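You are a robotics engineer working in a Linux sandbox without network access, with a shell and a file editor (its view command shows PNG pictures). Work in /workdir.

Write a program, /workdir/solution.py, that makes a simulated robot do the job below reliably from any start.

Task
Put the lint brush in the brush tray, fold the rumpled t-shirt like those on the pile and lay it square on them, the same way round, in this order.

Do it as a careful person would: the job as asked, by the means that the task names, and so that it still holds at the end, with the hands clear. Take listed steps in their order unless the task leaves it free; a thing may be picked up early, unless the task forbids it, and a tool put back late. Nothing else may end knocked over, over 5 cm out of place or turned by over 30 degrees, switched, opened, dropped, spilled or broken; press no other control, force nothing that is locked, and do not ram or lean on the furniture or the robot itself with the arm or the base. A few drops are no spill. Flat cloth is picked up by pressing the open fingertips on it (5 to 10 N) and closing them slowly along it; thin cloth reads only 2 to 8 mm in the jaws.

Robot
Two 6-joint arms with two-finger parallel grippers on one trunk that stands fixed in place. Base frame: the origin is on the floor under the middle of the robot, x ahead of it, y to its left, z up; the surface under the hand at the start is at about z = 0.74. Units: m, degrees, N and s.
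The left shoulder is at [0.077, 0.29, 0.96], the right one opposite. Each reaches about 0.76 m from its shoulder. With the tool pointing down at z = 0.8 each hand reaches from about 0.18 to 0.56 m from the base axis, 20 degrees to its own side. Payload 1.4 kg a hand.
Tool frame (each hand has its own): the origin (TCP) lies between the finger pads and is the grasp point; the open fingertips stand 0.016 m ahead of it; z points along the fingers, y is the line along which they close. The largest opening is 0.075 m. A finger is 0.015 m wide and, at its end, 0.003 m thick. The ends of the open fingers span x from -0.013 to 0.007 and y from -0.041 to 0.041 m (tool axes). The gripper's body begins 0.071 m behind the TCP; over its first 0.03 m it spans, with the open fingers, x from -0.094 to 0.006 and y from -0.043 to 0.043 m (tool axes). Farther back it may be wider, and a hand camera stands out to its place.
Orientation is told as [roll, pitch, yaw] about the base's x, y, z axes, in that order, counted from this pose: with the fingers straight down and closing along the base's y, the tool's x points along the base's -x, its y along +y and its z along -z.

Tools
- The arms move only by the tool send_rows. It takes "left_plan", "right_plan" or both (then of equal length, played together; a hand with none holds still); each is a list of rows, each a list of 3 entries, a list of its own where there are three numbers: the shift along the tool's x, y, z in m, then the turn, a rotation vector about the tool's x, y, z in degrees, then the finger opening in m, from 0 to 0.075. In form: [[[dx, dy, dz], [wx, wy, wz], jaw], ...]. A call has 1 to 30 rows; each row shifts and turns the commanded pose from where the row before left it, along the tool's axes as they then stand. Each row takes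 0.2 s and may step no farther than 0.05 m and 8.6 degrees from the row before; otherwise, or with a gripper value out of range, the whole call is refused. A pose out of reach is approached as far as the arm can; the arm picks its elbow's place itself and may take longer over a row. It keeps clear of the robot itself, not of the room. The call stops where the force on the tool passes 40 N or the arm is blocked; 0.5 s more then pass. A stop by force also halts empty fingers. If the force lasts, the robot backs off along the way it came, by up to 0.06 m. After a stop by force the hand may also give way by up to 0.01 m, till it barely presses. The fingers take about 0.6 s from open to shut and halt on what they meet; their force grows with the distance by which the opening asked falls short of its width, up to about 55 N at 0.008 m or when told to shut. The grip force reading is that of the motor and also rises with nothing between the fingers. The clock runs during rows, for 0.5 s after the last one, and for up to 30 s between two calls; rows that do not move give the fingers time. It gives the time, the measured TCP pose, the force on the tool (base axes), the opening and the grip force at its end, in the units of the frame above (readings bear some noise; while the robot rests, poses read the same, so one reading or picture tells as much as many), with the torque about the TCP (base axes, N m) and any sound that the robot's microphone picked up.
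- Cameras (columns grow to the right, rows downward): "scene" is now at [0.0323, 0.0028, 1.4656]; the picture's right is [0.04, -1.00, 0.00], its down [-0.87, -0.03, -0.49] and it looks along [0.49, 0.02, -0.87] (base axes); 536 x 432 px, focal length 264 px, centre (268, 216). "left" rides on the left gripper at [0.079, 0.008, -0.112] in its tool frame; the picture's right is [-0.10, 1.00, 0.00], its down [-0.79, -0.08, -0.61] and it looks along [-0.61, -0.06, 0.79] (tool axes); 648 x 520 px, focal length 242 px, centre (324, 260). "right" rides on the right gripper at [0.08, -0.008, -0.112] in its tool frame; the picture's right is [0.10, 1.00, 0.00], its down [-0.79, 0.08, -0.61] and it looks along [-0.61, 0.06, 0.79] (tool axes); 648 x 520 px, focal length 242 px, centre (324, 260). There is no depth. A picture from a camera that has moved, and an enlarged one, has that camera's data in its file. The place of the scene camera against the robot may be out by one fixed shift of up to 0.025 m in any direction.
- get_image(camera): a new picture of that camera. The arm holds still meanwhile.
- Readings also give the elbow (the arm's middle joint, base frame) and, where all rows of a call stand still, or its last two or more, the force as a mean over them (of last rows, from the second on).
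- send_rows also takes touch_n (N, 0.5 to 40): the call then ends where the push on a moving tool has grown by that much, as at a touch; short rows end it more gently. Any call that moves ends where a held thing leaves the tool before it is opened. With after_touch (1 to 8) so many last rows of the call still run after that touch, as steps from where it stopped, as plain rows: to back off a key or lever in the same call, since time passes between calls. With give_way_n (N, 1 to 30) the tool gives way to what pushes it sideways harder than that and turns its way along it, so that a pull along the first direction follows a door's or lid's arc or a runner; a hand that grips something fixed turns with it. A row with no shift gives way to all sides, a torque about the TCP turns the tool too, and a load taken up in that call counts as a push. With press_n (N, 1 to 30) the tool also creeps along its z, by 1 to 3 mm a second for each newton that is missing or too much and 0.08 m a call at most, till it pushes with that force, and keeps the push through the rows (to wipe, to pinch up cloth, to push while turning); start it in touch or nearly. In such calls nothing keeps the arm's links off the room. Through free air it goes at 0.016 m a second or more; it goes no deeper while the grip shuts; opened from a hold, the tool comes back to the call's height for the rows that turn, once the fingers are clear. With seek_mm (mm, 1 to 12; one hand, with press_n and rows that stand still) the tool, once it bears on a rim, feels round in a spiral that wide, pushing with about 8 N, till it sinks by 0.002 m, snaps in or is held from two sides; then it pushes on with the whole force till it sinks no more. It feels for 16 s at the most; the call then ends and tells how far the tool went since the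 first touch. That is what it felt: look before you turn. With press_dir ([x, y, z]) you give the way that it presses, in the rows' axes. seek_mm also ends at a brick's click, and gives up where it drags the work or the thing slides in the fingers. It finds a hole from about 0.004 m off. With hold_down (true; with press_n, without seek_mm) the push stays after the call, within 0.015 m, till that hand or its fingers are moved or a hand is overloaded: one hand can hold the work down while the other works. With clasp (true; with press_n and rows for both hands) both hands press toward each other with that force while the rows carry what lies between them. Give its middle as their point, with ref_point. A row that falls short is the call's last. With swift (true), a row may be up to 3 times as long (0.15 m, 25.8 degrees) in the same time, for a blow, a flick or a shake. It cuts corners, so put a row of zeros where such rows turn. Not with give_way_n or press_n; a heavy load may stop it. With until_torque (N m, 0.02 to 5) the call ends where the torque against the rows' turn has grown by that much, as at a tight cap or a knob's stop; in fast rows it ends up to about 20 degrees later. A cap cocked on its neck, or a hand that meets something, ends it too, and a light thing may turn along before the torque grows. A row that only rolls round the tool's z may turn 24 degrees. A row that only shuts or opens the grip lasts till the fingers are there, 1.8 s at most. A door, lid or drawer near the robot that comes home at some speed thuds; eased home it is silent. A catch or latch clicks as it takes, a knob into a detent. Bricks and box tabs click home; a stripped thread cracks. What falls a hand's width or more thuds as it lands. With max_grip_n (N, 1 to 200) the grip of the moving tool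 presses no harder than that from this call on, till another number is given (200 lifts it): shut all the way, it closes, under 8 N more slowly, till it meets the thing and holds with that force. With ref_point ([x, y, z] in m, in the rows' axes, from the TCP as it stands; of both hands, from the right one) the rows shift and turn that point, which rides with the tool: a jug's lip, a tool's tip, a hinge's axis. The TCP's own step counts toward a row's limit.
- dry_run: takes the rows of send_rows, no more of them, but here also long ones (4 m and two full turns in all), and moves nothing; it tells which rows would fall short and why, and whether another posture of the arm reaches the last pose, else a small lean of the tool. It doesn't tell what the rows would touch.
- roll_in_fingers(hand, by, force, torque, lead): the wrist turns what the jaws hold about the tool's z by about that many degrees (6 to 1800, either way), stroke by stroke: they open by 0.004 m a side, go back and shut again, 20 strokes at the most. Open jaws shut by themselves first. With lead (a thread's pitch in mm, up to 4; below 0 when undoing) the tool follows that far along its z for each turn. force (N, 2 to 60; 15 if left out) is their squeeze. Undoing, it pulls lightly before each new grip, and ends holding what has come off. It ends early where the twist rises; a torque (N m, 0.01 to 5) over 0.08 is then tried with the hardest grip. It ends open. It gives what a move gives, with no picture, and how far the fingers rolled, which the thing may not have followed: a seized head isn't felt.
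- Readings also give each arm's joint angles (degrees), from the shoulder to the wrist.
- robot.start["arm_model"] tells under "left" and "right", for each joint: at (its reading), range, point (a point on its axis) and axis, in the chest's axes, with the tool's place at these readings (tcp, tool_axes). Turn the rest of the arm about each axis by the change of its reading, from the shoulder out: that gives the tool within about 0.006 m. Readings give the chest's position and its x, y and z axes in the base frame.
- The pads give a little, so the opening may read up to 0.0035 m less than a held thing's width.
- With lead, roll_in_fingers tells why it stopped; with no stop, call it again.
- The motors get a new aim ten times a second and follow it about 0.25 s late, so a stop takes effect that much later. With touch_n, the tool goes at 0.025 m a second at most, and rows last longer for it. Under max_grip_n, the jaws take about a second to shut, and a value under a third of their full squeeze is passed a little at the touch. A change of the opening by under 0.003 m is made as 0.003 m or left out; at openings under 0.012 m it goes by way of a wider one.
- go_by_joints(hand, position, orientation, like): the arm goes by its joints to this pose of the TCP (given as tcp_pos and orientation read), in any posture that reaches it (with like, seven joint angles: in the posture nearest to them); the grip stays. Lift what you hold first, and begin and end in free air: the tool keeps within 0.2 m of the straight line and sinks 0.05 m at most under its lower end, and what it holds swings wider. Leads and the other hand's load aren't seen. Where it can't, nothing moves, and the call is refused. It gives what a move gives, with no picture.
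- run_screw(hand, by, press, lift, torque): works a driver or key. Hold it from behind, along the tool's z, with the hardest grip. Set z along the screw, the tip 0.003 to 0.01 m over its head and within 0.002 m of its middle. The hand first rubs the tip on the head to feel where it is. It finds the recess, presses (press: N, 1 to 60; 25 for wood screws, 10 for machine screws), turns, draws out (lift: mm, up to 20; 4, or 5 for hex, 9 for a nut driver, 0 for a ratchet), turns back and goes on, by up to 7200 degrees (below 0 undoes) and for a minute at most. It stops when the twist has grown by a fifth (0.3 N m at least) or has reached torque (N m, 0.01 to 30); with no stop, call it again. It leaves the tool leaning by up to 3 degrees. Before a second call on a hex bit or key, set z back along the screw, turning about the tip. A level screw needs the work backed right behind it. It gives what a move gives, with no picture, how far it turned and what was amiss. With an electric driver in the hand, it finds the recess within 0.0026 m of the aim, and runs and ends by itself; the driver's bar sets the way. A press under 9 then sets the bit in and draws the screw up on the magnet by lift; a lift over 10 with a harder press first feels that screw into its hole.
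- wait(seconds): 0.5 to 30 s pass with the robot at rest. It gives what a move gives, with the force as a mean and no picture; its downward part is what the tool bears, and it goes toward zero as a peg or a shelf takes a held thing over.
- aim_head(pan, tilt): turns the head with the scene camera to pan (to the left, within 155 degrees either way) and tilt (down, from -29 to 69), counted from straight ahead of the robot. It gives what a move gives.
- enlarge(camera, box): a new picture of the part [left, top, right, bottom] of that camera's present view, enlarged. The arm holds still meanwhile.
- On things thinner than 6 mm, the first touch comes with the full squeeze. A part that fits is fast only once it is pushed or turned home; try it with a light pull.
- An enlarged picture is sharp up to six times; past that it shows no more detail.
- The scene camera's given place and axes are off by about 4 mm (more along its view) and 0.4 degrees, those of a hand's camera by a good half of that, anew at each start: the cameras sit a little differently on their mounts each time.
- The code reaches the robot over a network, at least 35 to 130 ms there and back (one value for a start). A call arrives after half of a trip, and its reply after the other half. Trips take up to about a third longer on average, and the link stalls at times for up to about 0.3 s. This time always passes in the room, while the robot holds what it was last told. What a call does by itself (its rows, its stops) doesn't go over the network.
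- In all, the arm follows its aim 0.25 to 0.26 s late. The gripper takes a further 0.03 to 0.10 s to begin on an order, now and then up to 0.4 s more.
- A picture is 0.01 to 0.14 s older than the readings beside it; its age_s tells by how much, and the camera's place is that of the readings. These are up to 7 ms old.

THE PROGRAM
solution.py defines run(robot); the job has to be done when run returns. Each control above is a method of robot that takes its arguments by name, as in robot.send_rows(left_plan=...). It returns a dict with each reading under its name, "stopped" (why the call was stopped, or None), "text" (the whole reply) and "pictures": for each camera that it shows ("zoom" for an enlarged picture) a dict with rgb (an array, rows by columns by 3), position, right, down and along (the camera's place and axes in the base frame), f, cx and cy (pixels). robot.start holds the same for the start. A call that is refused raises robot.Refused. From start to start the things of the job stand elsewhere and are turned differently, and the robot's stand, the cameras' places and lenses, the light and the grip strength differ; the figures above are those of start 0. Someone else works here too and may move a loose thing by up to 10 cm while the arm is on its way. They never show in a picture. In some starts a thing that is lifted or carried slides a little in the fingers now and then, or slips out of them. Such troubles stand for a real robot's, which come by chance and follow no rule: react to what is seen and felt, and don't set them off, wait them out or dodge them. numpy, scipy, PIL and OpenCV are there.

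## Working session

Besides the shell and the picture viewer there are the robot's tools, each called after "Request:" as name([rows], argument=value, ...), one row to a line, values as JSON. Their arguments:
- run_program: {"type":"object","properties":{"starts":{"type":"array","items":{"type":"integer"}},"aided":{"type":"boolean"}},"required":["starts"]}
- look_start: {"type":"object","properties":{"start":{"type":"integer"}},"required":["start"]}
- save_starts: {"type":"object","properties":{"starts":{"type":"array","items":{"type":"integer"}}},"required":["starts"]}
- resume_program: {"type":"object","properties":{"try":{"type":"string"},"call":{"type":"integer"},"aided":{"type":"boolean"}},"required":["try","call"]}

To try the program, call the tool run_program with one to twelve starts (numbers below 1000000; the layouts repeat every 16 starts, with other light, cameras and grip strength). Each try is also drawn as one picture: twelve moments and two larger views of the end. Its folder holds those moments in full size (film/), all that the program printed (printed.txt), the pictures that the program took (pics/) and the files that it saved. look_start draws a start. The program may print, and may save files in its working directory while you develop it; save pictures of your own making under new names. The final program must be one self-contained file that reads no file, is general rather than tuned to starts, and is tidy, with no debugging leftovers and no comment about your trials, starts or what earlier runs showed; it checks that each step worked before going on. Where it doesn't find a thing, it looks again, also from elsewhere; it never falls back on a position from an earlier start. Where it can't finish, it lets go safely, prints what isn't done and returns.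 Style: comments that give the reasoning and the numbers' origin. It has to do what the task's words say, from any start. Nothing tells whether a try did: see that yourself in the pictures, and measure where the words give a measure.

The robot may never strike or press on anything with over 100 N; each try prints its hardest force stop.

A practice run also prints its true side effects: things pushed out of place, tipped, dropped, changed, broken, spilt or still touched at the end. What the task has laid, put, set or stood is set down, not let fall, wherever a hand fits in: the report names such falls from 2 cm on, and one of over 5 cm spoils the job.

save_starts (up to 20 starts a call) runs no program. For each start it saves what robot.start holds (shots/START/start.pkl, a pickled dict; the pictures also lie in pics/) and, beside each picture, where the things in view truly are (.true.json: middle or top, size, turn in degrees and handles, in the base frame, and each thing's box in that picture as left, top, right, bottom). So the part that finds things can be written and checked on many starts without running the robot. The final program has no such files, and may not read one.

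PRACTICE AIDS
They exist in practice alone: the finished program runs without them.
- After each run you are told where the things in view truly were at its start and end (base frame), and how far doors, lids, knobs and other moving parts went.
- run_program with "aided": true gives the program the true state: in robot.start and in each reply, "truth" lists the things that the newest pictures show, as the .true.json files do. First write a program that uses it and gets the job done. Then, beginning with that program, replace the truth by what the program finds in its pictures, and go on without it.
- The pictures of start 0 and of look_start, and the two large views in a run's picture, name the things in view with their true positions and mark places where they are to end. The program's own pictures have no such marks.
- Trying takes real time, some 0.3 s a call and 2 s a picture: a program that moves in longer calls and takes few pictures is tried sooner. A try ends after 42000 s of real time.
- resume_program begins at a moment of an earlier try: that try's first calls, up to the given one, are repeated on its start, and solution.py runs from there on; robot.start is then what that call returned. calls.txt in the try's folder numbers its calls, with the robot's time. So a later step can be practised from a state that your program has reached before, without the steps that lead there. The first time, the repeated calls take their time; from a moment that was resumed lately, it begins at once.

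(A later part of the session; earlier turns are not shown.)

```bash
cd /workdir; sed -n 420,880p src/src.py
```

```text
            out = clockwise(unit(b - a))
            out *= np.sign(out @ (a - centre))
            between = edge[i:j] if i < j else np.r_[edge[i:], edge[:j]]
            if 0.008 < ((a - between) @ out).max() < 0.05 and out @ toward > best:
                best, middle = out @ toward, (a + b) / 2
        return middle

    def shows_print(self):
        return find_print(self.plan, self.mask, TABLE) is not None

    def is_spread(self):
        """It lies across the table at nearly its full length of 0.68."""
        return np.ptp(self.edge[:, 1]) > 0.58

    def is_strip(self):
        return self.is_spread() and 0.23 < self.width < 0.33 and fullness(self.plan, self.mask) > 0.8

    def is_packet(self):
        """It has about the size of the shirts on the pile, with the chest on top."""
        return 0.31 < self.length < 0.43 and 0.24 < self.width < 0.36 and self.shows_print()

    def is_smooth(self):
        """It lies as a good lay leaves it: near side folded in beside the collar, far sleeve out, the back free of creases."""
        far = FarSide(self)
        near, axis = self.long_side(False, (0.06, 0.05))
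        across, collar = clockwise(axis), self.collar(-axis)
        light = np.log(self.plan.light)
        creases = cv2.GaussianBlur(light, (0, 0), 1.5) - cv2.GaussianBlur(light, (0, 0), 5)
        back = ~grown(~self.mask, 0.025) & ((self.plan.xy - near) @ across > 0.15) & (self.plan.xy[..., 1] > 0.1)
        #L 'lay', self.mask.sum() * 4e-6, bearing(far.axis) - bearing(axis), (far.corner - near) @ across, collar is not None and (collar - near) @ across, (far.tip - far.point) @ far.across, creases[back].std()
        # A body 0.5 wide with 0.11 folded in is 0.39 wide, has its collar 0.14 from the fold and covers 0.26 square metres.
        return (collar is not None and 0.095 < (collar - near) @ across < 0.17
                and 0.225 < self.mask.sum() * Plan.CELL ** 2 < 0.3
                and -7 < bearing(far.axis) - bearing(axis) < 9
                and 0.3 < (far.corner - near) @ across < 0.42
                and 0.055 < (far.tip - far.point) @ far.across < 0.15
                and creases[back].std() < 0.025)


class FarSide:
    """Hem corner, side seam, sleeve tip, shoulder and collar tip on the far side of the spread shirt."""

    def __init__(self, shirt):
        edge = shirt.edge
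        self.corner = edge[np.argmax(edge @ [0.8, 1])]
        # The seam runs straight for 0.4 from the hem to the armpit.
        self.point, self.axis = shirt.side(self.corner[1] - np.linspace(0.04, 0.32, 25), True)
        self.across = clockwise(self.axis)
        inward, up = (self.point - edge) @ self.across, (self.corner - edge) @ self.axis
        tip = int(np.argmax(0.5 * up - inward))
        # The collar's tip is a sharp peak about 0.17 inside the seam: half the body less half the collar.
        sharp = peaks(edge)
        collar = int(np.argmax(np.where((inward > 0.11) & (inward < 0.23) & (up > 0.5), sharp + 0.1 * up - 0.02 * inward, -1)))
        self.top = walk(edge, collar, tip)
        self.tip = edge[tip]
        self.collar = edge[collar] if sharp[collar] > 0.009 and 0.13 < inward[collar] < 0.225 else None

    def shoulder(self, from_collar):
        """The point of the shoulder's edge so far from the collar's tip, reckoned from the seam if that tip doesn't show."""
        if self.collar is None:
            distance = 0.174 - (self.point - self.top) @ self.across
        else:
            distance = np.linalg.norm(self.top - self.collar, axis=1)
        return self.top[np.argmin(np.abs(distance - from_collar))]


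def sight(plan, near, guess, pile=None, nearest=WORK[0]):
    """The shift that carries the scene camera's plan onto a hand camera's plan of the same cloth, and the misfit left.

    That camera rides with the fingers, so the shift takes out the errors of the scene camera and of the arm at once.
    """
    rgb = cv2.GaussianBlur(near.rgb.astype(np.float32), (0, 0), 0.8) + 4
    colour, grey = np.log(rgb[..., 2] / rgb[..., 0]), rgb.mean(-1)
    table = near.seen & (near.xy[..., 0] - guess[0] > nearest)
    cloth = colour > np.mean(np.percentile(colour[table], [6, 94]))
    finger = ~cloth & (grey < 0.42 * np.percentile(grey[table & ~cloth], 90))
    # What counts is the edge within a hand's width of the spot, without the fingers and the pile, which lie higher.
    weight = np.exp(-0.5 * np.sum((near.xy - near.xy.mean((0, 1))) ** 2, -1) / 0.06 ** 2)
    weight *= ~grown(opened(finger, 0.002) | ~table, 0.004)
    for z in (TABLE, PILE_TOP) if pile else ():
        weight *= pile.beyond(near.lift(near.xy, z) - guess) >= 0.012
    n, pad = 20, 200
    row, col = np.round(plan.cell(near.origin - guess)).astype(int)
    known = np.pad(plan.blue, pad)[pad + row - n:pad + row + cloth.shape[0] + n, pad + col - n:pad + col + cloth.shape[1] + n]
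    votes = (weight * (1 - 2 * cloth)).astype(np.float32)
    wrong = cv2.matchTemplate(known.astype(np.float32), votes, cv2.TM_CCORR) + np.sum(weight * cloth)
    shifts = near.origin - plan.origin + Plan.CELL * (np.moveaxis(np.mgrid[-n:n + 1, -n:n + 1], 0, -1) + [row, col])
    # A straight edge tells nothing along itself: there a light pull toward the guess decides.
    cost = wrong * Plan.CELL ** 2 + 0.4 * np.sum((shifts - guess) ** 2, -1)
    best = np.unravel_index(np.argmin(cost), cost.shape)
    return shifts[best], wrong[best] / weight.sum()


# ---------------------------------------------------------------- moving

class Body:
    """The robot, moved by fingertip poses in the base frame. A track is a list of rows (position, attitude, jaw)."""

    def __init__(self, robot):
        self.robot = robot
        self.now = robot.start
        self.reach = {h: Reach(robot.start["arm_model"][h], robot.start["chest position"]) for h in HANDS}
        self.aim = {h: self.pose(h) for h in HANDS}
        self.jaw = {h: min(OPEN, self.width(h)) for h in HANDS}
        self.shifts = [np.zeros(2)]
        self.touch = {}
        self.view = None

    def pose(self, hand):
        R = Rotation.from_euler("xyz", self.now[hand + "_orientation"], degrees=True).as_matrix() @ DOWN
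        return np.array(self.now[hand + "_tcp_pos"]) + TIP * R[:, 2], R

    def width(self, hand):
        return self.now[hand + "_width"]

    def offset(self):
        """What the hands' cameras have found so far of the scene camera's error."""
        return np.median(self.shifts, axis=0)

    def play(self, tracks, **options):
        """Send the tracks as steps from the commanded poses, which are kept in self.aim. True if they ran to their end."""
        for first in range(0, len(next(iter(tracks.values()))), 30):
            plans = {}
            for hand, track in tracks.items():
                p, R = self.aim[hand]
                rows = plans[hand + "_plan"] = []
                for p2, R2, jaw in track[first:first + 30]:
                    shift = R.T @ (p2 - p - TIP * (R2[:, 2] - R[:, 2]))
                    turn = Rotation.from_matrix(R.T @ R2).as_rotvec(degrees=True)
                    rows.append([shift.tolist(), turn.tolist(), float(np.clip(jaw, 0, OPEN))])
                    p, R = p2, R2
            self.now = self.robot.send_rows(**plans, **options)
            short = [h for h in tracks if any(key.startswith(h) and "out of reach" in key for key in self.now)]
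            arrived = not self.now["stopped"] and not (short and "press_n" in options)
            for hand, track in tracks.items():
                p, R, self.jaw[hand] = track[first:first + 30][-1]
                # Where one hand falls short the call may end for both; mere lag is under 0.025.
                behind = hand in short or short and np.linalg.norm(self.pose(hand)[0] - p) > 0.025
                self.aim[hand] = self.pose(hand) if self.now["stopped"] or behind else (p, R)
                arrived = arrived and np.linalg.norm(self.aim[hand][0] - p) < 0.02
            if not arrived:
                return False
        return True

    def tracks(self, ways, step):
        """Rows through each hand's waypoints, in which None keeps a value. step: a row's length, or one for each waypoint."""
        last = {h: (*self.aim[h], self.jaw[h]) for h in ways}
        tracks = {h: [] for h in ways}
        for k in range(len(next(iter(ways.values())))):
            goal = {h: [old if new is None else new for new, old in zip(ways[h][k], last[h])] for h in ways}
            spins = {h: Rotation.from_matrix(last[h][1].T @ goal[h][1]).as_rotvec() for h in ways}
            far = max(np.linalg.norm(goal[h][0] - last[h][0]) for h in ways) / (step[k] if isinstance(step, list) else step)
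            turned = max(np.degrees(np.linalg.norm(spins[h])) for h in ways) / 8.4
            n = max(1, int(np.ceil(max(far, turned) - 1e-6)))
            for h in ways:
                p, R, jaw = last[h]
                tracks[h] += [(p + (goal[h][0] - p) * s, R @ spin(spins[h] * s), jaw + (goal[h][2] - jaw) * s)
                              for s in np.arange(1, n + 1) / n]
                last[h] = tracks[h][-1]
        return tracks

    def go(self, ways, step=0.045, rest=0):
        """Move through waypoints, leaning the fingers outward (by 5 degrees a row at most) wherever the reach asks for it."""
        tracks = self.tracks({h: way if isinstance(way, list) else [way] for h, way in ways.items()}, step)
        for h, track in tracks.items():
            reach, rows = self.reach[h], np.arange(len(track))
            leans = np.array([reach.lean(p, R) for p, R, _ in track])
            leans = (leans - 5 * np.abs(rows[:, None] - rows)).max(1)
            tracks[h] = [(p, reach.leaned(p, R, lean), jaw) for (p, R, jaw), lean in zip(track, leans)]
        return self.play({h: track + track[-1:] * rest for h, track in self.tracks(tracks, 0.047).items()})

    def must(self, ways, **how):
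        if not self.go(ways, **how):
            raise Trouble(self.now["stopped"] or "a pose was out of reach")

    def nudge(self, shifts, step, jaws=None):
        """Shift the hands from their present aims, so that what has been added against their lag stays."""
        return self.play(self.tracks({h: [(self.aim[h][0] + shift, None, jaws and jaws[h])] for h, shift in shifts.items()}, step))

    def settle(self, goals, tries):
        """The soft joints stop short of the aim: add most of what is missing, till it is under 0.003."""
        for _ in range(tries):
            miss = {h: goal - self.pose(h)[0] for h, goal in goals.items()}
            shifts = {h: np.clip(0.8 * m, -0.015, 0.015) for h, m in miss.items() if np.abs(m).max() >= 0.003}
            if not shifts or not self.nudge(shifts, 0.03):
                break

    def open(self, hands, jaw):
        self.play({h: [(*self.aim[h], jaw)] for h in hands})

    def park(self, hands=HANDS):
        """Draw the hands back to their shoulders, out of the scene camera's view of the work."""
        homes = {"left": (np.array([0.2, 0.33, 1.005]), attitude(0, 15), OPEN),
                 "right": (np.array([0.18, -0.48, 0.985]), attitude(-50, 10, -50), OPEN)}
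        self.go({h: [(homes[h][0] + [0.1, 0, -0.02], *homes[h][1:]), homes[h]] for h in hands})

    def give_up_hold(self, pile=None):
        """Set down whatever is still held, let go and draw back, first the hand that is nearer its own side."""
        spots = {h: np.maximum(self.aim[h][0][:2], [0.27, -1]) for h in HANDS}
        floor = {h: PILE_TOP if pile and pile.beyond(spots[h]) < 0.01 else TABLE for h in HANDS}
        holding = [h for h in HANDS if self.jaw[h] < 0.005 and self.width(h) > 0.001]
        if holding:
            self.go({h: (at(spots[h], floor[h] + 0.012), None, None) for h in holding}, step=0.02)
        self.open(HANDS, 0.045)
        for h in sorted(HANDS, key=lambda h: abs(spots[h][1] - self.reach[h].base[1])):
            if self.aim[h][0][2] < 0.9:
                self.go({h: (at(spots[h], 0.91), None, None)})
            self.park([h])

    def face_table(self, pan=-3, tilt=57):
        self.now = self.robot.aim_head(pan=pan, tilt=tilt)
        self.view = self.robot.get_image(camera="scene")["pictures"]["scene"]

    def look(self, area=WORK):
        """Plan of the table from an enlarged scene picture that just covers the area."""
        uv = project(self.view, [(x, y, TABLE) for x in area[:2] for y in area[2:]])
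        h, w = self.view["rgb"].shape[:2]
        box = np.r_[np.clip(uv.min(0) - 4, 0, [w, h]), np.clip(uv.max(0) + 4, 0, [w, h])]
        pic = self.robot.enlarge(camera="scene", box=[int(v) for v in box])["pictures"]["zoom"]
        return Plan(dict(pic, position=pic["position"] + SCENE_SHIFT), TABLE + 0.005, area)

    def glance(self, hand, xy, z, size=0.12):
        """Plan of what lies round a spot, from that hand's camera."""
        pic = self.robot.get_image(camera=hand)["pictures"][hand]
        return Plan(pic, z, (xy[0] - size, xy[0] + size, xy[1] - size, xy[1] + size))

    def views(self, hands):
        """Plans of the table from one viewpoint after another: the head, the head turned, each of these free hands."""
        yield self.look()
        for pan in (15, -20):
            self.face_table(pan, 52)
            plan = self.look()
            self.face_table()
            yield plan
        for hand in hands:
            self.go({hand: (at([0.36, 0.6 * self.reach[hand].base[1]], 1.03), attitude(0), OPEN)})
            plan = Plan(self.robot.get_image(camera=hand)["pictures"][hand], TABLE + 0.005, WORK)
            self.park([hand])
            yield plan

    def search(self, name, find, hands=HANDS):
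        for plan in self.views(hands):
            found = find(plan)
            if found:
                return found
        raise Trouble(f"{name} is not to be seen")

    def hover(self, poses, z):
        """Bring the hands over their spots (xy, attitude, jaw), by a way that is well clear of the platform."""
        ways = {}
        for h, (xy, R, jaw) in poses.items():
            p = self.aim[h][0]
            ways[h] = [(np.array([max(p[0], 0.3, xy[0] - 0.05), p[1], min(p[2], 0.95)]), None, jaw),
                       (np.array([max(xy[0] - 0.01, 0.25), xy[1] + 0.13 * (self.reach[h].base[1] - xy[1]), z + 0.05]), R, None),
                       (at(xy, z), R, None)]
        self.must(ways)

    def astray(self, hand, xy, most):
        """What the fingertips lack to a spot, along the line on which they close."""
        p, R = self.pose(hand)
        line = unit(at(R[:2, 1], 0))
        return line * np.clip((at(xy, 0) - p) @ line, -most, most)

    def pinch(self, spots, force, jaws=None, sweeps=None):
        """Set the hovering fingertips on the cloth, close them and lift. False if they came down on the pile instead."""
        above = {}
        for h, xy in spots.items():
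            # The lowest corner of the leaned fingers stops 0.022 over the table; the press goes on along the fingers' line.
            R = self.aim[h][1]
            above[h] = at(xy - 0.025 * R[:2, 2], TABLE + 0.022 + abs(R[2, 1]) * self.jaw[h] / 2 + max(0.013 * R[2, 0], 0))
        self.nudge({h: above[h] - self.pose(h)[0] for h in spots}, 0.03, jaws)
        self.settle(above, 2)
        self.nudge({h: -0.024 * UP for h in spots}, 0.013)
        if any(self.pose(h)[0][2] > TABLE + 0.025 and self.pose(h)[0][1] < -0.2 for h in spots):
            self.nudge({h: 0.06 * UP for h in spots}, 0.03)
            return False
        # On the table the fingers follow only part of a sideways step, hence the factor.
        miss = {h: 1.4 * self.astray(h, xy, 0.014) for h, xy in spots.items()}
        miss = {h: m for h, m in miss.items() if m[0] >= 0 or room(self.aim[h][0] + m - 0.02 * UP, self.aim[h][1]) >= 0.012}
        goals = {h: spots[h] + sweep for h, sweep in (sweeps or {}).items() if np.any(sweep)}
        self.press_shut(list(spots), force, 0.07, miss, goals)
        return True

    def press_shut(self, hands, force, lift, miss, goals):
        """Press the open fingertips down, close them slowly and lift. miss: side steps to make; goals: where to end up shut."""
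        down = unit(sum(-self.aim[h][1][2] for h in hands))
        press = dict(press_n=force, press_dir=down.tolist(), max_grip_n=35)

        def close(rows, shifts, **how):
            """Each row: the part of the side step made, and the part of the way to a gap of 0.014 (above 1: shut)."""
            tracks = {}
            for h in hands:
                (p, R), wide = self.aim[h], self.jaw[h] - 0.014
                # The lower finger of a dipped hand would rise off the table as it closes: the hand sinks by as much.
                tracks[h] = [(p + part * shifts.get(h, 0) - (0.0002 * (i + 1) + way * wide / 2 * abs(R[2, 1])) * UP,
                              R, 0 if way > 1 else self.jaw[h] - way * wide) for i, (part, way) in enumerate(rows)]
            if self.play(tracks, **how):
                return True
            self.jaw.update({h: min(self.width(h), OPEN) for h in hands})
            return False

        still, shut = [(0, 0)] * 4, [(1, 1.1)] * 3
        if goals:
            # The finger on the table sticks and would draw the hand off the cloth: close by thirds and steer against it.
            first = {h: self.pose(h)[0][:2] for h in goals}
            lead = {h: miss.get(h, 0) + 0.01 * at(unit(goals[h] - first[h]), 0) + self.astray(h, goals[h], 0.03) / 3 for h in goals}
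            close(still + [(0.5, 0), (1, 0.12), (1, 0.33)], {**miss, **lead}, **press)
            for part, rest in ((0.67, 0.5), (1, 1)):
                steer = {h: 1.5 * self.astray(h, first[h] + part * (goals[h] - first[h]), 0.014) for h in goals}
                close([(0.7, 0.1 * rest), (1, 0.5 * rest), (1, rest)], steer)
            done = close(shut, {})
        else:
            done = close(still + [(0.55, 0.375), (1, 0.69), (1, 1)] + shut, miss, **press)
        # Cloth that gives between the fingers can end the call early, as if it had been lost: press again and finish.
        for _ in range(2):
            done = done or close(still[1:] + [(0, 1)] + shut, {}, **press)
        self.touch.update({h: self.pose(h)[0] for h in hands})
        self.nudge({h: lift * UP for h in hands}, 0.035, {h: 0 for h in hands})
        low = [h for h in hands if self.pose(h)[0][2] < self.touch[h][2] + 0.012]
        if low:
            self.nudge({h: 0.03 * UP for h in low}, 0.035)
        # The press has crept the commanded pose down by an untold amount. In the air the hand hangs 0.003 below it.
        for h in hands:
            p, R = self.aim[h]
            crept = R @ down
            self.aim[h] = p + crept * (self.pose(h)[0][2] + 0.003 - p[2]) / crept[2], R

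    def release(self, sweeps, at_wall=None, jaw=0.025):
        """Open, brush the edge that stood in the jaws flat by the given sweep, and draw back (off the wall, for a hand at it)."""
        ways = {}
        for h, sweep in sweeps.items():
            p, R = self.aim[h]
            swept, away = p + at(sweep, 0.002), unit(UP - R[:, 2] - at(0.5 * Y, 0) * (h == at_wall))
            if min(room(swept + s * away, R) for s in (0.04, 0.09)) < 0.015:
                away = UP
            ways[h] = [(q, R, jaw) for q in (p + 0.0005 * UP, p + 0.001 * UP, swept, swept + 0.04 * away, swept + 0.09 * away)]
        self.go(ways, step=[0.02, 0.02, 0.012, 0.02, 0.045])


# ---------------------------------------------------------------- the brush

GRIP_BACK = 0.047                   # from the brush's middle to the grip: on the round handle, clear of the head
RELAY, RELAY_YAW = np.array([0.338, 0.206]), -5.0   # at the far left of the right hand's reach, the handle across its way


def brush_attitude(body, hand, spot, yaw):
    """Fingers across the handle. The right hand takes it leaned, as it has to be at the far tray, so the brush lands nearly flat."""
    reach = body.reach[hand]
    turns = sorted((yaw, yaw + 180), key=lambda turn: abs(wrap(turn)))
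    options = [attitude(turns[0], lean, turns[0] + 90) for lean in (22, 26, 30) if hand == "right"]
    options += [attitude(turn, lean, reach.toward(spot)) for turn in turns for lean in range(0, 57, 2)]
    for R in options:
        if min(reach.slack(spot, R), reach.slack(spot + 0.04 * UP, R)) > 0.012:
            return R
    raise Trouble("the brush is out of reach")


def grip_brush(body, hand, middle, yaw, on_cloth):
    """Grip the handle. Returns the gripped point of its axis, the brush's bearing and the fingertips' attitude and place."""
    spot = at(middle - GRIP_BACK * heading(yaw), TABLE)
    R = brush_attitude(body, hand, spot, yaw)
    high = 0.06 if spot[1] > 0.19 else 0.1          # more room over the shirt, the pile and the tray
    body.must({hand: [(spot + [0.02, 0, 0.17], R, OPEN), (spot + high * UP, R, OPEN)]})
    near = body.glance(hand, middle, TABLE + BRUSH_TOP, 0.16)
    pad = find_pad(near)
    #L 'pad', hand, middle.round(3), round(yaw), pad
    if pad:
        # A pad that looks too long lies higher than the table: on the shirt or on the pile.
        eye = near.pic["position"][2]
        top = np.clip(eye - (eye - near.z) * PAD_LENGTH / pad[2], near.z, near.z + 0.045) if on_cloth else near.z
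        yaw += wrap(pad[1] - yaw, 180)
        seen = near.lift(pad[0], top) - PAD_TO_MIDDLE * heading(yaw)
        if np.linalg.norm(seen - middle) > 0.045 + top - near.z:
            raise Trouble("the brush has been moved")
        spot = at(seen - GRIP_BACK * heading(yaw), top - BRUSH_TOP)
        R = brush_attitude(body, hand, spot, yaw)
    tip = spot + HANDLE * UP + 0.008 * R[:, 2] + 0.014 * abs(R[2, 1]) * UP
    # Along the fingers' own line the handle stays between them, whatever its true height.
    above = tip - 0.04 * R[:, 2]
    body.must({hand: (above, R, 0.058)}, step=0.03)
    body.settle({hand: above}, 1)
    body.nudge({hand: 0.034 * R[:, 2]}, 0.012)
    body.press_shut([hand], 5 if on_cloth else 2, 0.04, {}, {})
    if not 0.015 < body.width(hand) < 0.04 or body.now[hand + "_gripper_force"] < 8:
        raise Trouble("the fingers don't hold the brush's handle")
    return spot + HANDLE * UP, yaw, R, tip


def carry_brush(body, hand, way, step):
    body.must({hand: way}, step=step)
    if body.width(hand) < 0.012:
        raise Trouble("the brush slipped out of the fingers")


def let_go_brush(body, hand):
    p, R = body.aim[hand]
    body.open([hand], 0.042)
    body.go({hand: [(p - 0.045 * R[:, 2] + 0.02 * UP, R, None), (p - 0.1 * R[:, 2] + 0.06 * UP, R, None)]}, step=[0.02, 0.045])
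    body.park([hand])


def pass_brush_on(body, middle, yaw, on_cloth):
    """The left hand lays the brush where the right hand, which alone reaches the tray, can take it."""
    _, yaw, _, tip = grip_brush(body, "left", middle, yaw, on_cloth)
    goal = at(RELAY - GRIP_BACK * heading(yaw + wrap(RELAY_YAW - yaw, 180)), TABLE + 0.004)
    R = attitude(RELAY_YAW)
    carry_brush(body, "left", [(at(goal, tip[2] + 0.025), R, None), (goal, R, None)], [0.03, 0.012])
    let_go_brush(body, "left")


def tray_pose(body, tray, hold, yaw, R, tip):
    """Pose that lays the held brush along the tray's middle, rolled as little as the reach allows."""
    (centre, tray_yaw), reach = tray, body.reach["right"]
    for roll in sorted(range(-20, 51, 2), key=abs):
        for head in (tray_yaw, tray_yaw + 180):
            out = head + 90 if heading(head + 90) @ (centre - reach.base) > 0 else head - 90
            out += 0.4 * wrap(reach.toward(centre) - out)
            turn = tilt(roll, out) @ spin(np.radians(head - yaw) * UP)
            # The floor is 0.004 thick, and a rolled head touches it with its edge, some 0.02 from the axis.
            height = TABLE + 0.006 + HANDLE + 0.02 * abs(np.sin(np.radians(roll)))
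            goal = at(centre - GRIP_BACK * heading(head), height) + turn @ (tip - hold)
            if min(reach.slack(goal + rise * UP, turn @ R) for rise in (0, 0.035)) > 0.012:
                return goal, turn @ R
    raise Trouble("the tray is out of reach")


def tray_offset(body, tray):
    """How far the right hand's camera sees the tray to the side of where the scene camera put it."""
    centre, yaw = tray
    near = body.glance("right", centre, TABLE + TRAY_RIM * 0.7, 0.2)
    side = heading(wrap(yaw + 90, 180))
    # Only the picture above the fingertips is free of the gripper.
    free = near.seen & (near.uv[..., 1] < project(near.pic, body.pose("right")[0])[1] - 10)
    along, across = (near.xy - centre) @ heading(yaw), (near.xy - centre) @ side
    band = free & (np.abs(along) < 0.1) & (np.abs(across) < 0.095) & ~near.blue
    dull = opened(band & (near.light < 0.7 * np.percentile(near.light[band], 90)), 0.004) if band.any() else band
    if dull.sum() < 500:
        return np.zeros(2)
    # The held brush hides the far rim; the near one is 0.056 from the middle.
    shift = np.percentile(across[dull], 1) + 0.056
    #L 'tray', round(shift, 3), dull.sum()
    return side * shift if abs(shift) < 0.03 else np.zeros(2)


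def put_in_tray(body, middle, yaw, on_cloth):
    body.must({"right": (np.array([0.32, -0.1, 0.935]), attitude(20), None)})
    hold, yaw, R, tip = grip_brush(body, "right", middle, yaw, on_cloth)
    tray = body.search("the tray", find_tray, hands=())
    goal, R2 = tray_pose(body, tray, hold, yaw, R, tip)
    # Low over the rumpled shirt (0.05 high), so that a brush that slips doesn't fall far.
    half = R @ spin(Rotation.from_matrix(R.T @ R2).as_rotvec() / 2)
    way = [(at(tip, 0.83), R, None), (np.array([0.47, -0.06, 0.835]), half, None),
           (at(goal - [0.07, 0, 0], 0.825), R2, None), (goal + 0.035 * UP, R2, None)]
    carry_brush(body, "right", way, [0.025, 0.04, 0.04, 0.025])
    above = goal + at(tray_offset(body, tray), 0.025)
    body.nudge({"right": above - body.pose("right")[0]}, 0.015)
    body.settle({"right": above}, 1)
    body.nudge({"right": -0.027 * UP}, 0.009)
    let_go_brush(body, "right")
```

```bash
cd /workdir; sed -n 880,1150p src/src.py
```

```text
def in_tray(brush, tray):
    """The handle's end and the wider head both lie within the tray's floor (0.25 x 0.1)."""
    ends = brush[0] + np.outer([-0.093, 0.093], heading(brush[1])) - tray[0]
    return np.all(np.abs(ends @ heading(tray[1])) < 0.123) and np.all(np.abs(ends @ heading(tray[1] + 90)) < [0.04, 0.027])


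def stow_brush(body):
    """Each round starts from a fresh look, so a brush that was moved or has slipped is simply taken again."""
    def find(plan):
        brush, tray = find_brush(plan), find_tray(plan)
        return brush and tray and (plan, brush, tray)

    missed = False
    for _ in range(8):
        plan, brush, tray = body.search("the brush or its tray", find)
        #L 'brush', brush, tray
        if in_tray(brush, tray):
            return
        grip = brush[0] - GRIP_BACK * heading(brush[1])
        on_cloth = plan.blue[np.linalg.norm(plan.xy - grip, axis=-1) < 0.04].mean() > 0.35
        relayed = np.linalg.norm(brush[0] - RELAY) < 0.04 and abs(wrap(brush[1] - RELAY_YAW, 180)) < 20 and not missed
        step = pass_brush_on if grip[1] > 0.17 and not relayed else put_in_tray
        missed = step is put_in_tray
        try:
            step(body, *brush, on_cloth)
        except Trouble as trouble:
            print(f"Trying again: {trouble}.")
            body.give_up_hold()
    raise Trouble("the brush is not in its tray")


# ---------------------------------------------------------------- holding cloth

class Grip:
    """A pinch astride an edge: one finger lands on the table, the other on the cloth, so all layers come up.

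    deep: how far inside the edge the jaws meet. dip: degrees by which the outer finger is lowered, to get under the cloth.
    sweep: how far the hand moves inward while it closes. least: the thinnest reading that means all layers.
    lean: the least lean of the fingers away from the shoulder. clear: the room to keep from the platform.
    """

    def __init__(self, edge, inward, yaw, deep, jaw, dip=0, sweep=0.0, least=0.001, lean=-30, clear=0.014):
        self.edge, self.inward, self.xy, self.sweep = edge, inward, edge + deep * inward, sweep * inward
        self.yaw, self.jaw, self.dip, self.least, self.lean, self.clear = yaw, jaw, dip, least, lean, clear
        self.shift = np.zeros(2)

    def deepen(self):
        self.xy, self.sweep = self.xy + 0.007 * self.inward, self.sweep + 0.007 * self.inward
        self.jaw, self.dip = min(self.jaw + 0.012, OPEN), self.dip + 2

    def attitude(self, reach):
        """The most upright attitude that reaches; it leans about the closing line only, so that both fingers touch."""
        xy = np.maximum(self.xy - self.sweep + self.shift, [NEAREST, -1])
        outward = 1 if abs(wrap(self.yaw - reach.toward(xy))) < 90 else -1
        options = [reach.unwound(at(xy, TABLE), tilt(self.dip, bearing(self.inward)) @ attitude(self.yaw, outward * lean, self.yaw))
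                   for lean in sorted(range(self.lean, 43, 2), key=abs)]
        return max(options, key=lambda R: min(reach.slack(at(xy, TABLE + 0.05), R) - 0.014, reach.slack(at(xy, TABLE), R) - 0.008,
                                              room(at(xy, TABLE - 0.015), R) - self.clear + 0.002, 0))

    def spot(self, R):
        """Where the hand goes and how wide it opens: next to the wall or the platform it stays back."""
        wanted = xy = self.xy + self.shift - self.sweep
        if xy[1] + self.jaw / 2 > LEFTMOST:
            return np.array([xy[0], LEFTMOST - self.jaw / 2]), self.jaw
        while xy[0] < NEAREST or room(at(xy, TABLE - 0.015), R) < self.clear:
            xy = xy + 0.001 * X
        return xy, min(self.jaw + 2 * max((xy - wanted) @ self.inward, 0), OPEN)

    def rest(self, spot):
        """The way that the hand has to go inward from that spot while it closes."""
        return self.inward * max((self.xy + self.shift - spot) @ self.inward, 0.001) if np.any(self.sweep) else self.sweep


def take(body, plan, pile, grips, corners=False):
    """Each hand checks its spot with its own camera and pinches; one that reads too little cloth tries again, deeper."""
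    todo = list(grips)
    for attempt in range(3):
        over, spots, jaws = {}, {}, {}
        for h in todo:
            grips[h].shift = body.offset()
            R = grips[h].attitude(body.reach[h])
            xy, jaw = grips[h].spot(R)
            over[h] = xy, R, jaw
        if attempt:
            body.must({h: (at(xy, TABLE + 0.05), R, jaw) for h, (xy, R, jaw) in over.items()})
        else:
            body.hover(over, TABLE + 0.05)
        for h, (xy, R, _) in over.items():
            shift, misfit = sight(plan, body.glance(h, xy, plan.z), body.offset(), pile)
            #L 'sight', h, grips[h].xy.round(3), shift.round(3), round(misfit, 3)
            if not attempt and not corners and misfit < POOR_FIT / 2 and R[2, 2] < -0.93:
                body.shifts.append(shift)
            if not misfit < POOR_FIT:
                shift = body.offset()
            # A corner fixes both directions; a plain edge is trusted only near what the earlier sights agree on.
            if len(body.shifts) > 4 and not corners:
                shift = body.offset() + np.clip(shift - body.offset(), -0.008, 0.008)
            grips[h].shift = shift
            spots[h], jaws[h] = grips[h].spot(R)
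        if not body.pinch(spots, 6 + 2 * attempt, jaws, {h: grips[h].rest(spots[h]) for h in todo}):
            #L 'pinched nothing: on the pile',
            grips[min(todo, key=lambda h: spots[h][1])].xy += 0.014 * Y
            continue
        #L 'pinched', [(h, 'deep', round((body.touch[h][:2] - grips[h].shift - grips[h].edge) @ grips[h].inward, 4), 'width', body.width(h)) for h in todo]
        todo = [h for h in todo if not (grips[h].least if attempt < 2 else 0.001) < body.width(h) < 0.025]
        if not todo:
            return
        for h in todo:
            grips[h].deepen()
    raise Trouble("the fingers got no cloth")


def check_hold(body):
    if min(body.width(h) for h in HANDS) < 0.0005:
        raise Trouble("the cloth slipped out of the fingers")


class Line:
    """The shirt held along y between both hands, as on a clothes line: hem in the left hand, shoulder in the right."""
    TAUT = 0.018    # the soft arms pull with a few newtons when the cloth holds them back by this much

    def __init__(self, body, span, right_yaw, left):
        self.body, self.span, self.left = body, span, left
        self.yaws = {"left": -20, "right": right_yaw}

    def move(self, path, step=0.04, rest=0):
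        """path: x, z, how much the span is eased there, and how far the line is shifted to the left."""
        ways = {h: [] for h in HANDS}
        for x, z, ease, shift in path:
            # Up high the fingers point ahead, for reach; near the robot they point back, to clear the platform.
            pitch = np.clip(220 * (z - 0.95), 0, 75) - np.clip(200 * (0.34 - x), 0, 20)
            for h, y in (("left", self.left), ("right", self.left - self.span + ease)):
                ways[h].append((np.array([x, y + shift, z]), tilt(pitch, 0) @ attitude(self.yaws[h]), None))
        self.body.must(ways, step=step, rest=rest)
        check_hold(self.body)

    def lag(self):
        return self.span - self.body.pose("left")[0][1] + self.body.pose("right")[0][1]

    def tighten(self, x, z):
        """Draw the hands apart till the cloth holds them back by more than the joints' friction does."""
        free = self.lag()
        for _ in range(7):
            self.span += 0.02
            self.move([(x, z, 0, 0)], step=0.02, rest=1)
            held = self.lag() - free
            #L 'span', round(self.span, 3), round(free, 3), round(held, 3)
            if held > self.TAUT - 0.004:
                break
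        self.span += self.TAUT - held

    def lay(self):
        """Let the shirt hang out, set its lower edge down far ahead and draw it back, so that the table strokes it smooth."""
        # 0.58 over the table even the sleeve hangs free. The line ends as near as the hands can go, with the hem
        # just short of the wall, which leaves the collar clear of the pile.
        top, far, near, shift = 1.32, 0.75, 0.254, 0.426 - self.left
        self.move([(0.52, top - 0.05, 0.03, 0), (0.52, top, 0, 0)], rest=1)
        self.tighten(0.52, top)
        self.move([(0.5, top + 0.01, 0, 0), (far - 0.045, top - 0.02, 0, 0), (far, 1.235, 0, 0), (0.72, 1.13, 0.005, 0),
                   (near + 0.09, 0.85, self.TAUT, shift - 0.006), (near, 0.785, self.TAUT + 0.015, shift),
                   (near, TABLE + 0.012, self.TAUT + 0.02, shift)], step=[0.02, 0.047, 0.047, 0.047, 0.04, 0.03, 0.02])
        self.body.release({"left": 0.008 * Y, "right": -0.008 * Y})
        self.body.park()


class Pair:
    """Both hands on the corners at the right end of the folded cloth: the left hand on the near one, the right on the far one.

    thick: the far corner's height. gathered: by how much the pinches draw the cloth between the hands together.
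    """

    def __init__(self, body, shirt, pile, axis, deep, thick, least, gathered):
        across = clockwise(axis)
        turned, grips = bearing(across), {}
        for h, angle, height in (("left", 35, 0.005), ("right", 148, thick)):
            inward = heading(turned + angle)
            rim = shirt.edge[np.abs((shirt.edge - shirt.long_side(h == "right")[0]) @ across) < 0.04]
            corner = shirt.plan.lift(rim[rim @ inward < (rim @ inward).min() + 0.003].mean(0), TABLE + height) + 0.005 * axis
            # The outer finger needs room beside the pile, and there the left hand must lean to stay under the right arm.
            corner[1] = max(corner[1], pile.edge[:, 1].max() + 0.036)
            lean = 20 if h == "left" and corner[1] < -0.17 else -30
            grips[h] = Grip(corner, inward, turned + angle - 90, deep, 2 * deep + 0.016, dip=4, sweep=0.008, least=least, lean=lean)
        # The corners are too close for two upright hands: the left one takes its own first and lies back.
        take(body, shirt.plan, pile, {"left": grips["left"]}, corners=True)
        body.must({"left": (None, attitude(-55, 48, -105), None)})
        take(body, shirt.plan, pile, {"right": grips["right"]}, corners=True)
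        left, right = (body.touch[h][:2] - grips[h].shift for h in HANDS)
        self.body, self.middle = body, (left + right) / 2
        self.span, self.skew = (right - left) @ across - gathered, (left - right) @ axis
        # error: what each hand has to add to the scene camera's places; the pressed right arm also gives by 0.012.
        # lead: what it has to add against its lag.
        self.error = {"left": grips["left"].shift, "right": grips["right"].shift + (gathered + 0.012) * heading(turned + 20)}
        self.lead = {h: np.zeros(3) for h in HANDS}
        #L 'pair', left, right, self.span, self.skew, self.error

    def move(self, stops, step, exact=False):
        """stops: middle, height, bearing from the left hand to the right, how far the end is turned over, and both attitudes."""
        body, ways = self.body, {h: [] for h in HANDS}
        for xy, z, turn, over, *attitudes in stops:
            half = (at(self.span * heading(turn), 0) + self.skew * at(heading(over)[0] * heading(turn - 90), heading(over)[1])) / 2
            for h, side, angles in zip(HANDS, (-1, 1), attitudes):
                ways[h].append((at(xy + self.error[h], z) + side * half + self.lead[h], attitude(*angles), None))
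        for attempt in range(4):
            if body.go(ways, step=step):
                break
            if body.now["stopped"] or attempt == 3:
                raise Trouble(body.now["stopped"] or "the arms are in each other's way")
            ways = self.dodged(ways)
        check_hold(body)
        if exact:
            # The taut cloth may hold the hands short of the span; that part of their lag is left alone.
            goals = {h: ways[h][-1][0] - self.lead[h] for h in HANDS}
            line = goals["right"] - goals["left"]
            short = unit(line) * max((line - body.pose("right")[0] + body.pose("left")[0]) @ unit(line), 0) / 2
            body.settle({"left": goals["left"] + short, "right": goals["right"] - short}, 2)
            self.lead = {h: 0.7 * (body.aim[h][0] - goals[h]) for h in HANDS}

    def dodged(self, ways):
        """The stops still ahead. The left hand passes between the right upper arm and the platform: it leans away from what it met."""
        body = self.body
        here, points = body.aim["left"][0], np.array([p for p, _, _ in ways["left"]])
        ahead = int(np.argmin(np.linalg.norm(points - here, axis=1)))
        ahead += ahead + 1 < len(points) and (here - points[ahead]) @ (points[ahead + 1] - points[ahead]) > 0
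        ways = {h: [(*body.aim[h], None)] + way[ahead:] for h, way in ways.items()}
        turn = tilt(7 if "other arm" in body.now["text"] else -5, body.reach["left"].toward(here))
        return dict(ways, left=[(p + at(0.005 * X, 0), turn @ R, None) for p, R, _ in ways["left"]])


# ---------------------------------------------------------------- folding

def spread(body, shirt, pile):
    """First lay of the rumpled shirt, which lies with its hem toward the robot: by its left shoulder and the hem below that."""
    # The rumpled shoulder stands some 0.025 high. The fold meets it 0.19 from the sleeve's tip.
    shirt = shirt.raised(0.025, pile)
    tip = shirt.edge[np.argmax(shirt.edge @ [0.6, 1])]
    shoulder = shirt.ends(tip - 0.19 * Y, X)[1] - 0.012 * X
    for attempt in range(3):
        spot = shoulder + body.offset() - 0.015 * attempt * X
        body.hover({"right": (spot, attitude(125), 0.055)}, TABLE + 0.06)
        body.pinch({"right": spot}, 4)
        if 0.001 < body.width("right") < 0.025:
            break
    else:
        raise Trouble("the fingers got no cloth")
    # Drawing the shoulder to the right makes room for the left hand.
    body.must({"right": [(at(shoulder + 0.02 * X, 0.83), None, None), (np.array([0.6, -0.13, 0.87]), attitude(100), None)]})
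    shirt = body.search("the t-shirt", lambda plan: Shirt.find(plan, pile), hands=())
    corner = shirt.edge[np.argmax(shirt.edge @ [-1, 1])]
    # At this hem the hand's camera comes down past the platform's edge, and a wrist 6 degrees off shifts it by 0.015.
    take(body, shirt.plan, pile, {"left": Grip(shirt.ends(corner - 0.06 * Y, X)[0], X, 50, 0.008, 0.05, dip=3, clear=0.022)})
    body.must({"left": (np.array([0.38, 0.3, 0.95]), attitude(15), None), "right": (np.array([0.56, -0.14, 0.97]), attitude(10), None)})
    Line(body, 0.55, right_yaw=10, left=0.412).lay()


def turn_over(body, shirt, pile):
    """Take the spread shirt along its far fold and lay it anew: that fold becomes the near one."""
    # A packet 0.286 wide has its folds 0.107 inside the seams. The cloth bends some 0.03 from the jaws' middle at
    # the hem; at the shoulder the grip is a gripper's half width outside the collar.
    far = FarSide(shirt)
    shoulder = far.shoulder(0.083)
    hem = shirt.ends(far.corner - 0.072 * far.across, far.axis)[1]
    turned = bearing(far.across)
    #L 'turn', far.collar, turned, hem, shoulder
    # The hem's two layers may lie 0.02 apart, so that grip is deep, and it must read thick enough for both.
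    take(body, shirt.plan, pile, {"left": Grip(hem, -far.axis, min(turned, 0) - 14, 0.033, 0.07, dip=4, sweep=0.013, least=0.0029),
                                  "right": Grip(shoulder, far.axis, turned + 15, 0.009, 0.046)})
    line = Line(body, min(np.linalg.norm(hem - shoulder) - 0.06, 0.6), right_yaw=50, left=0.406)
    line.move([(0.53, 0.93, 0.01, 0)])
    line.lay()
```

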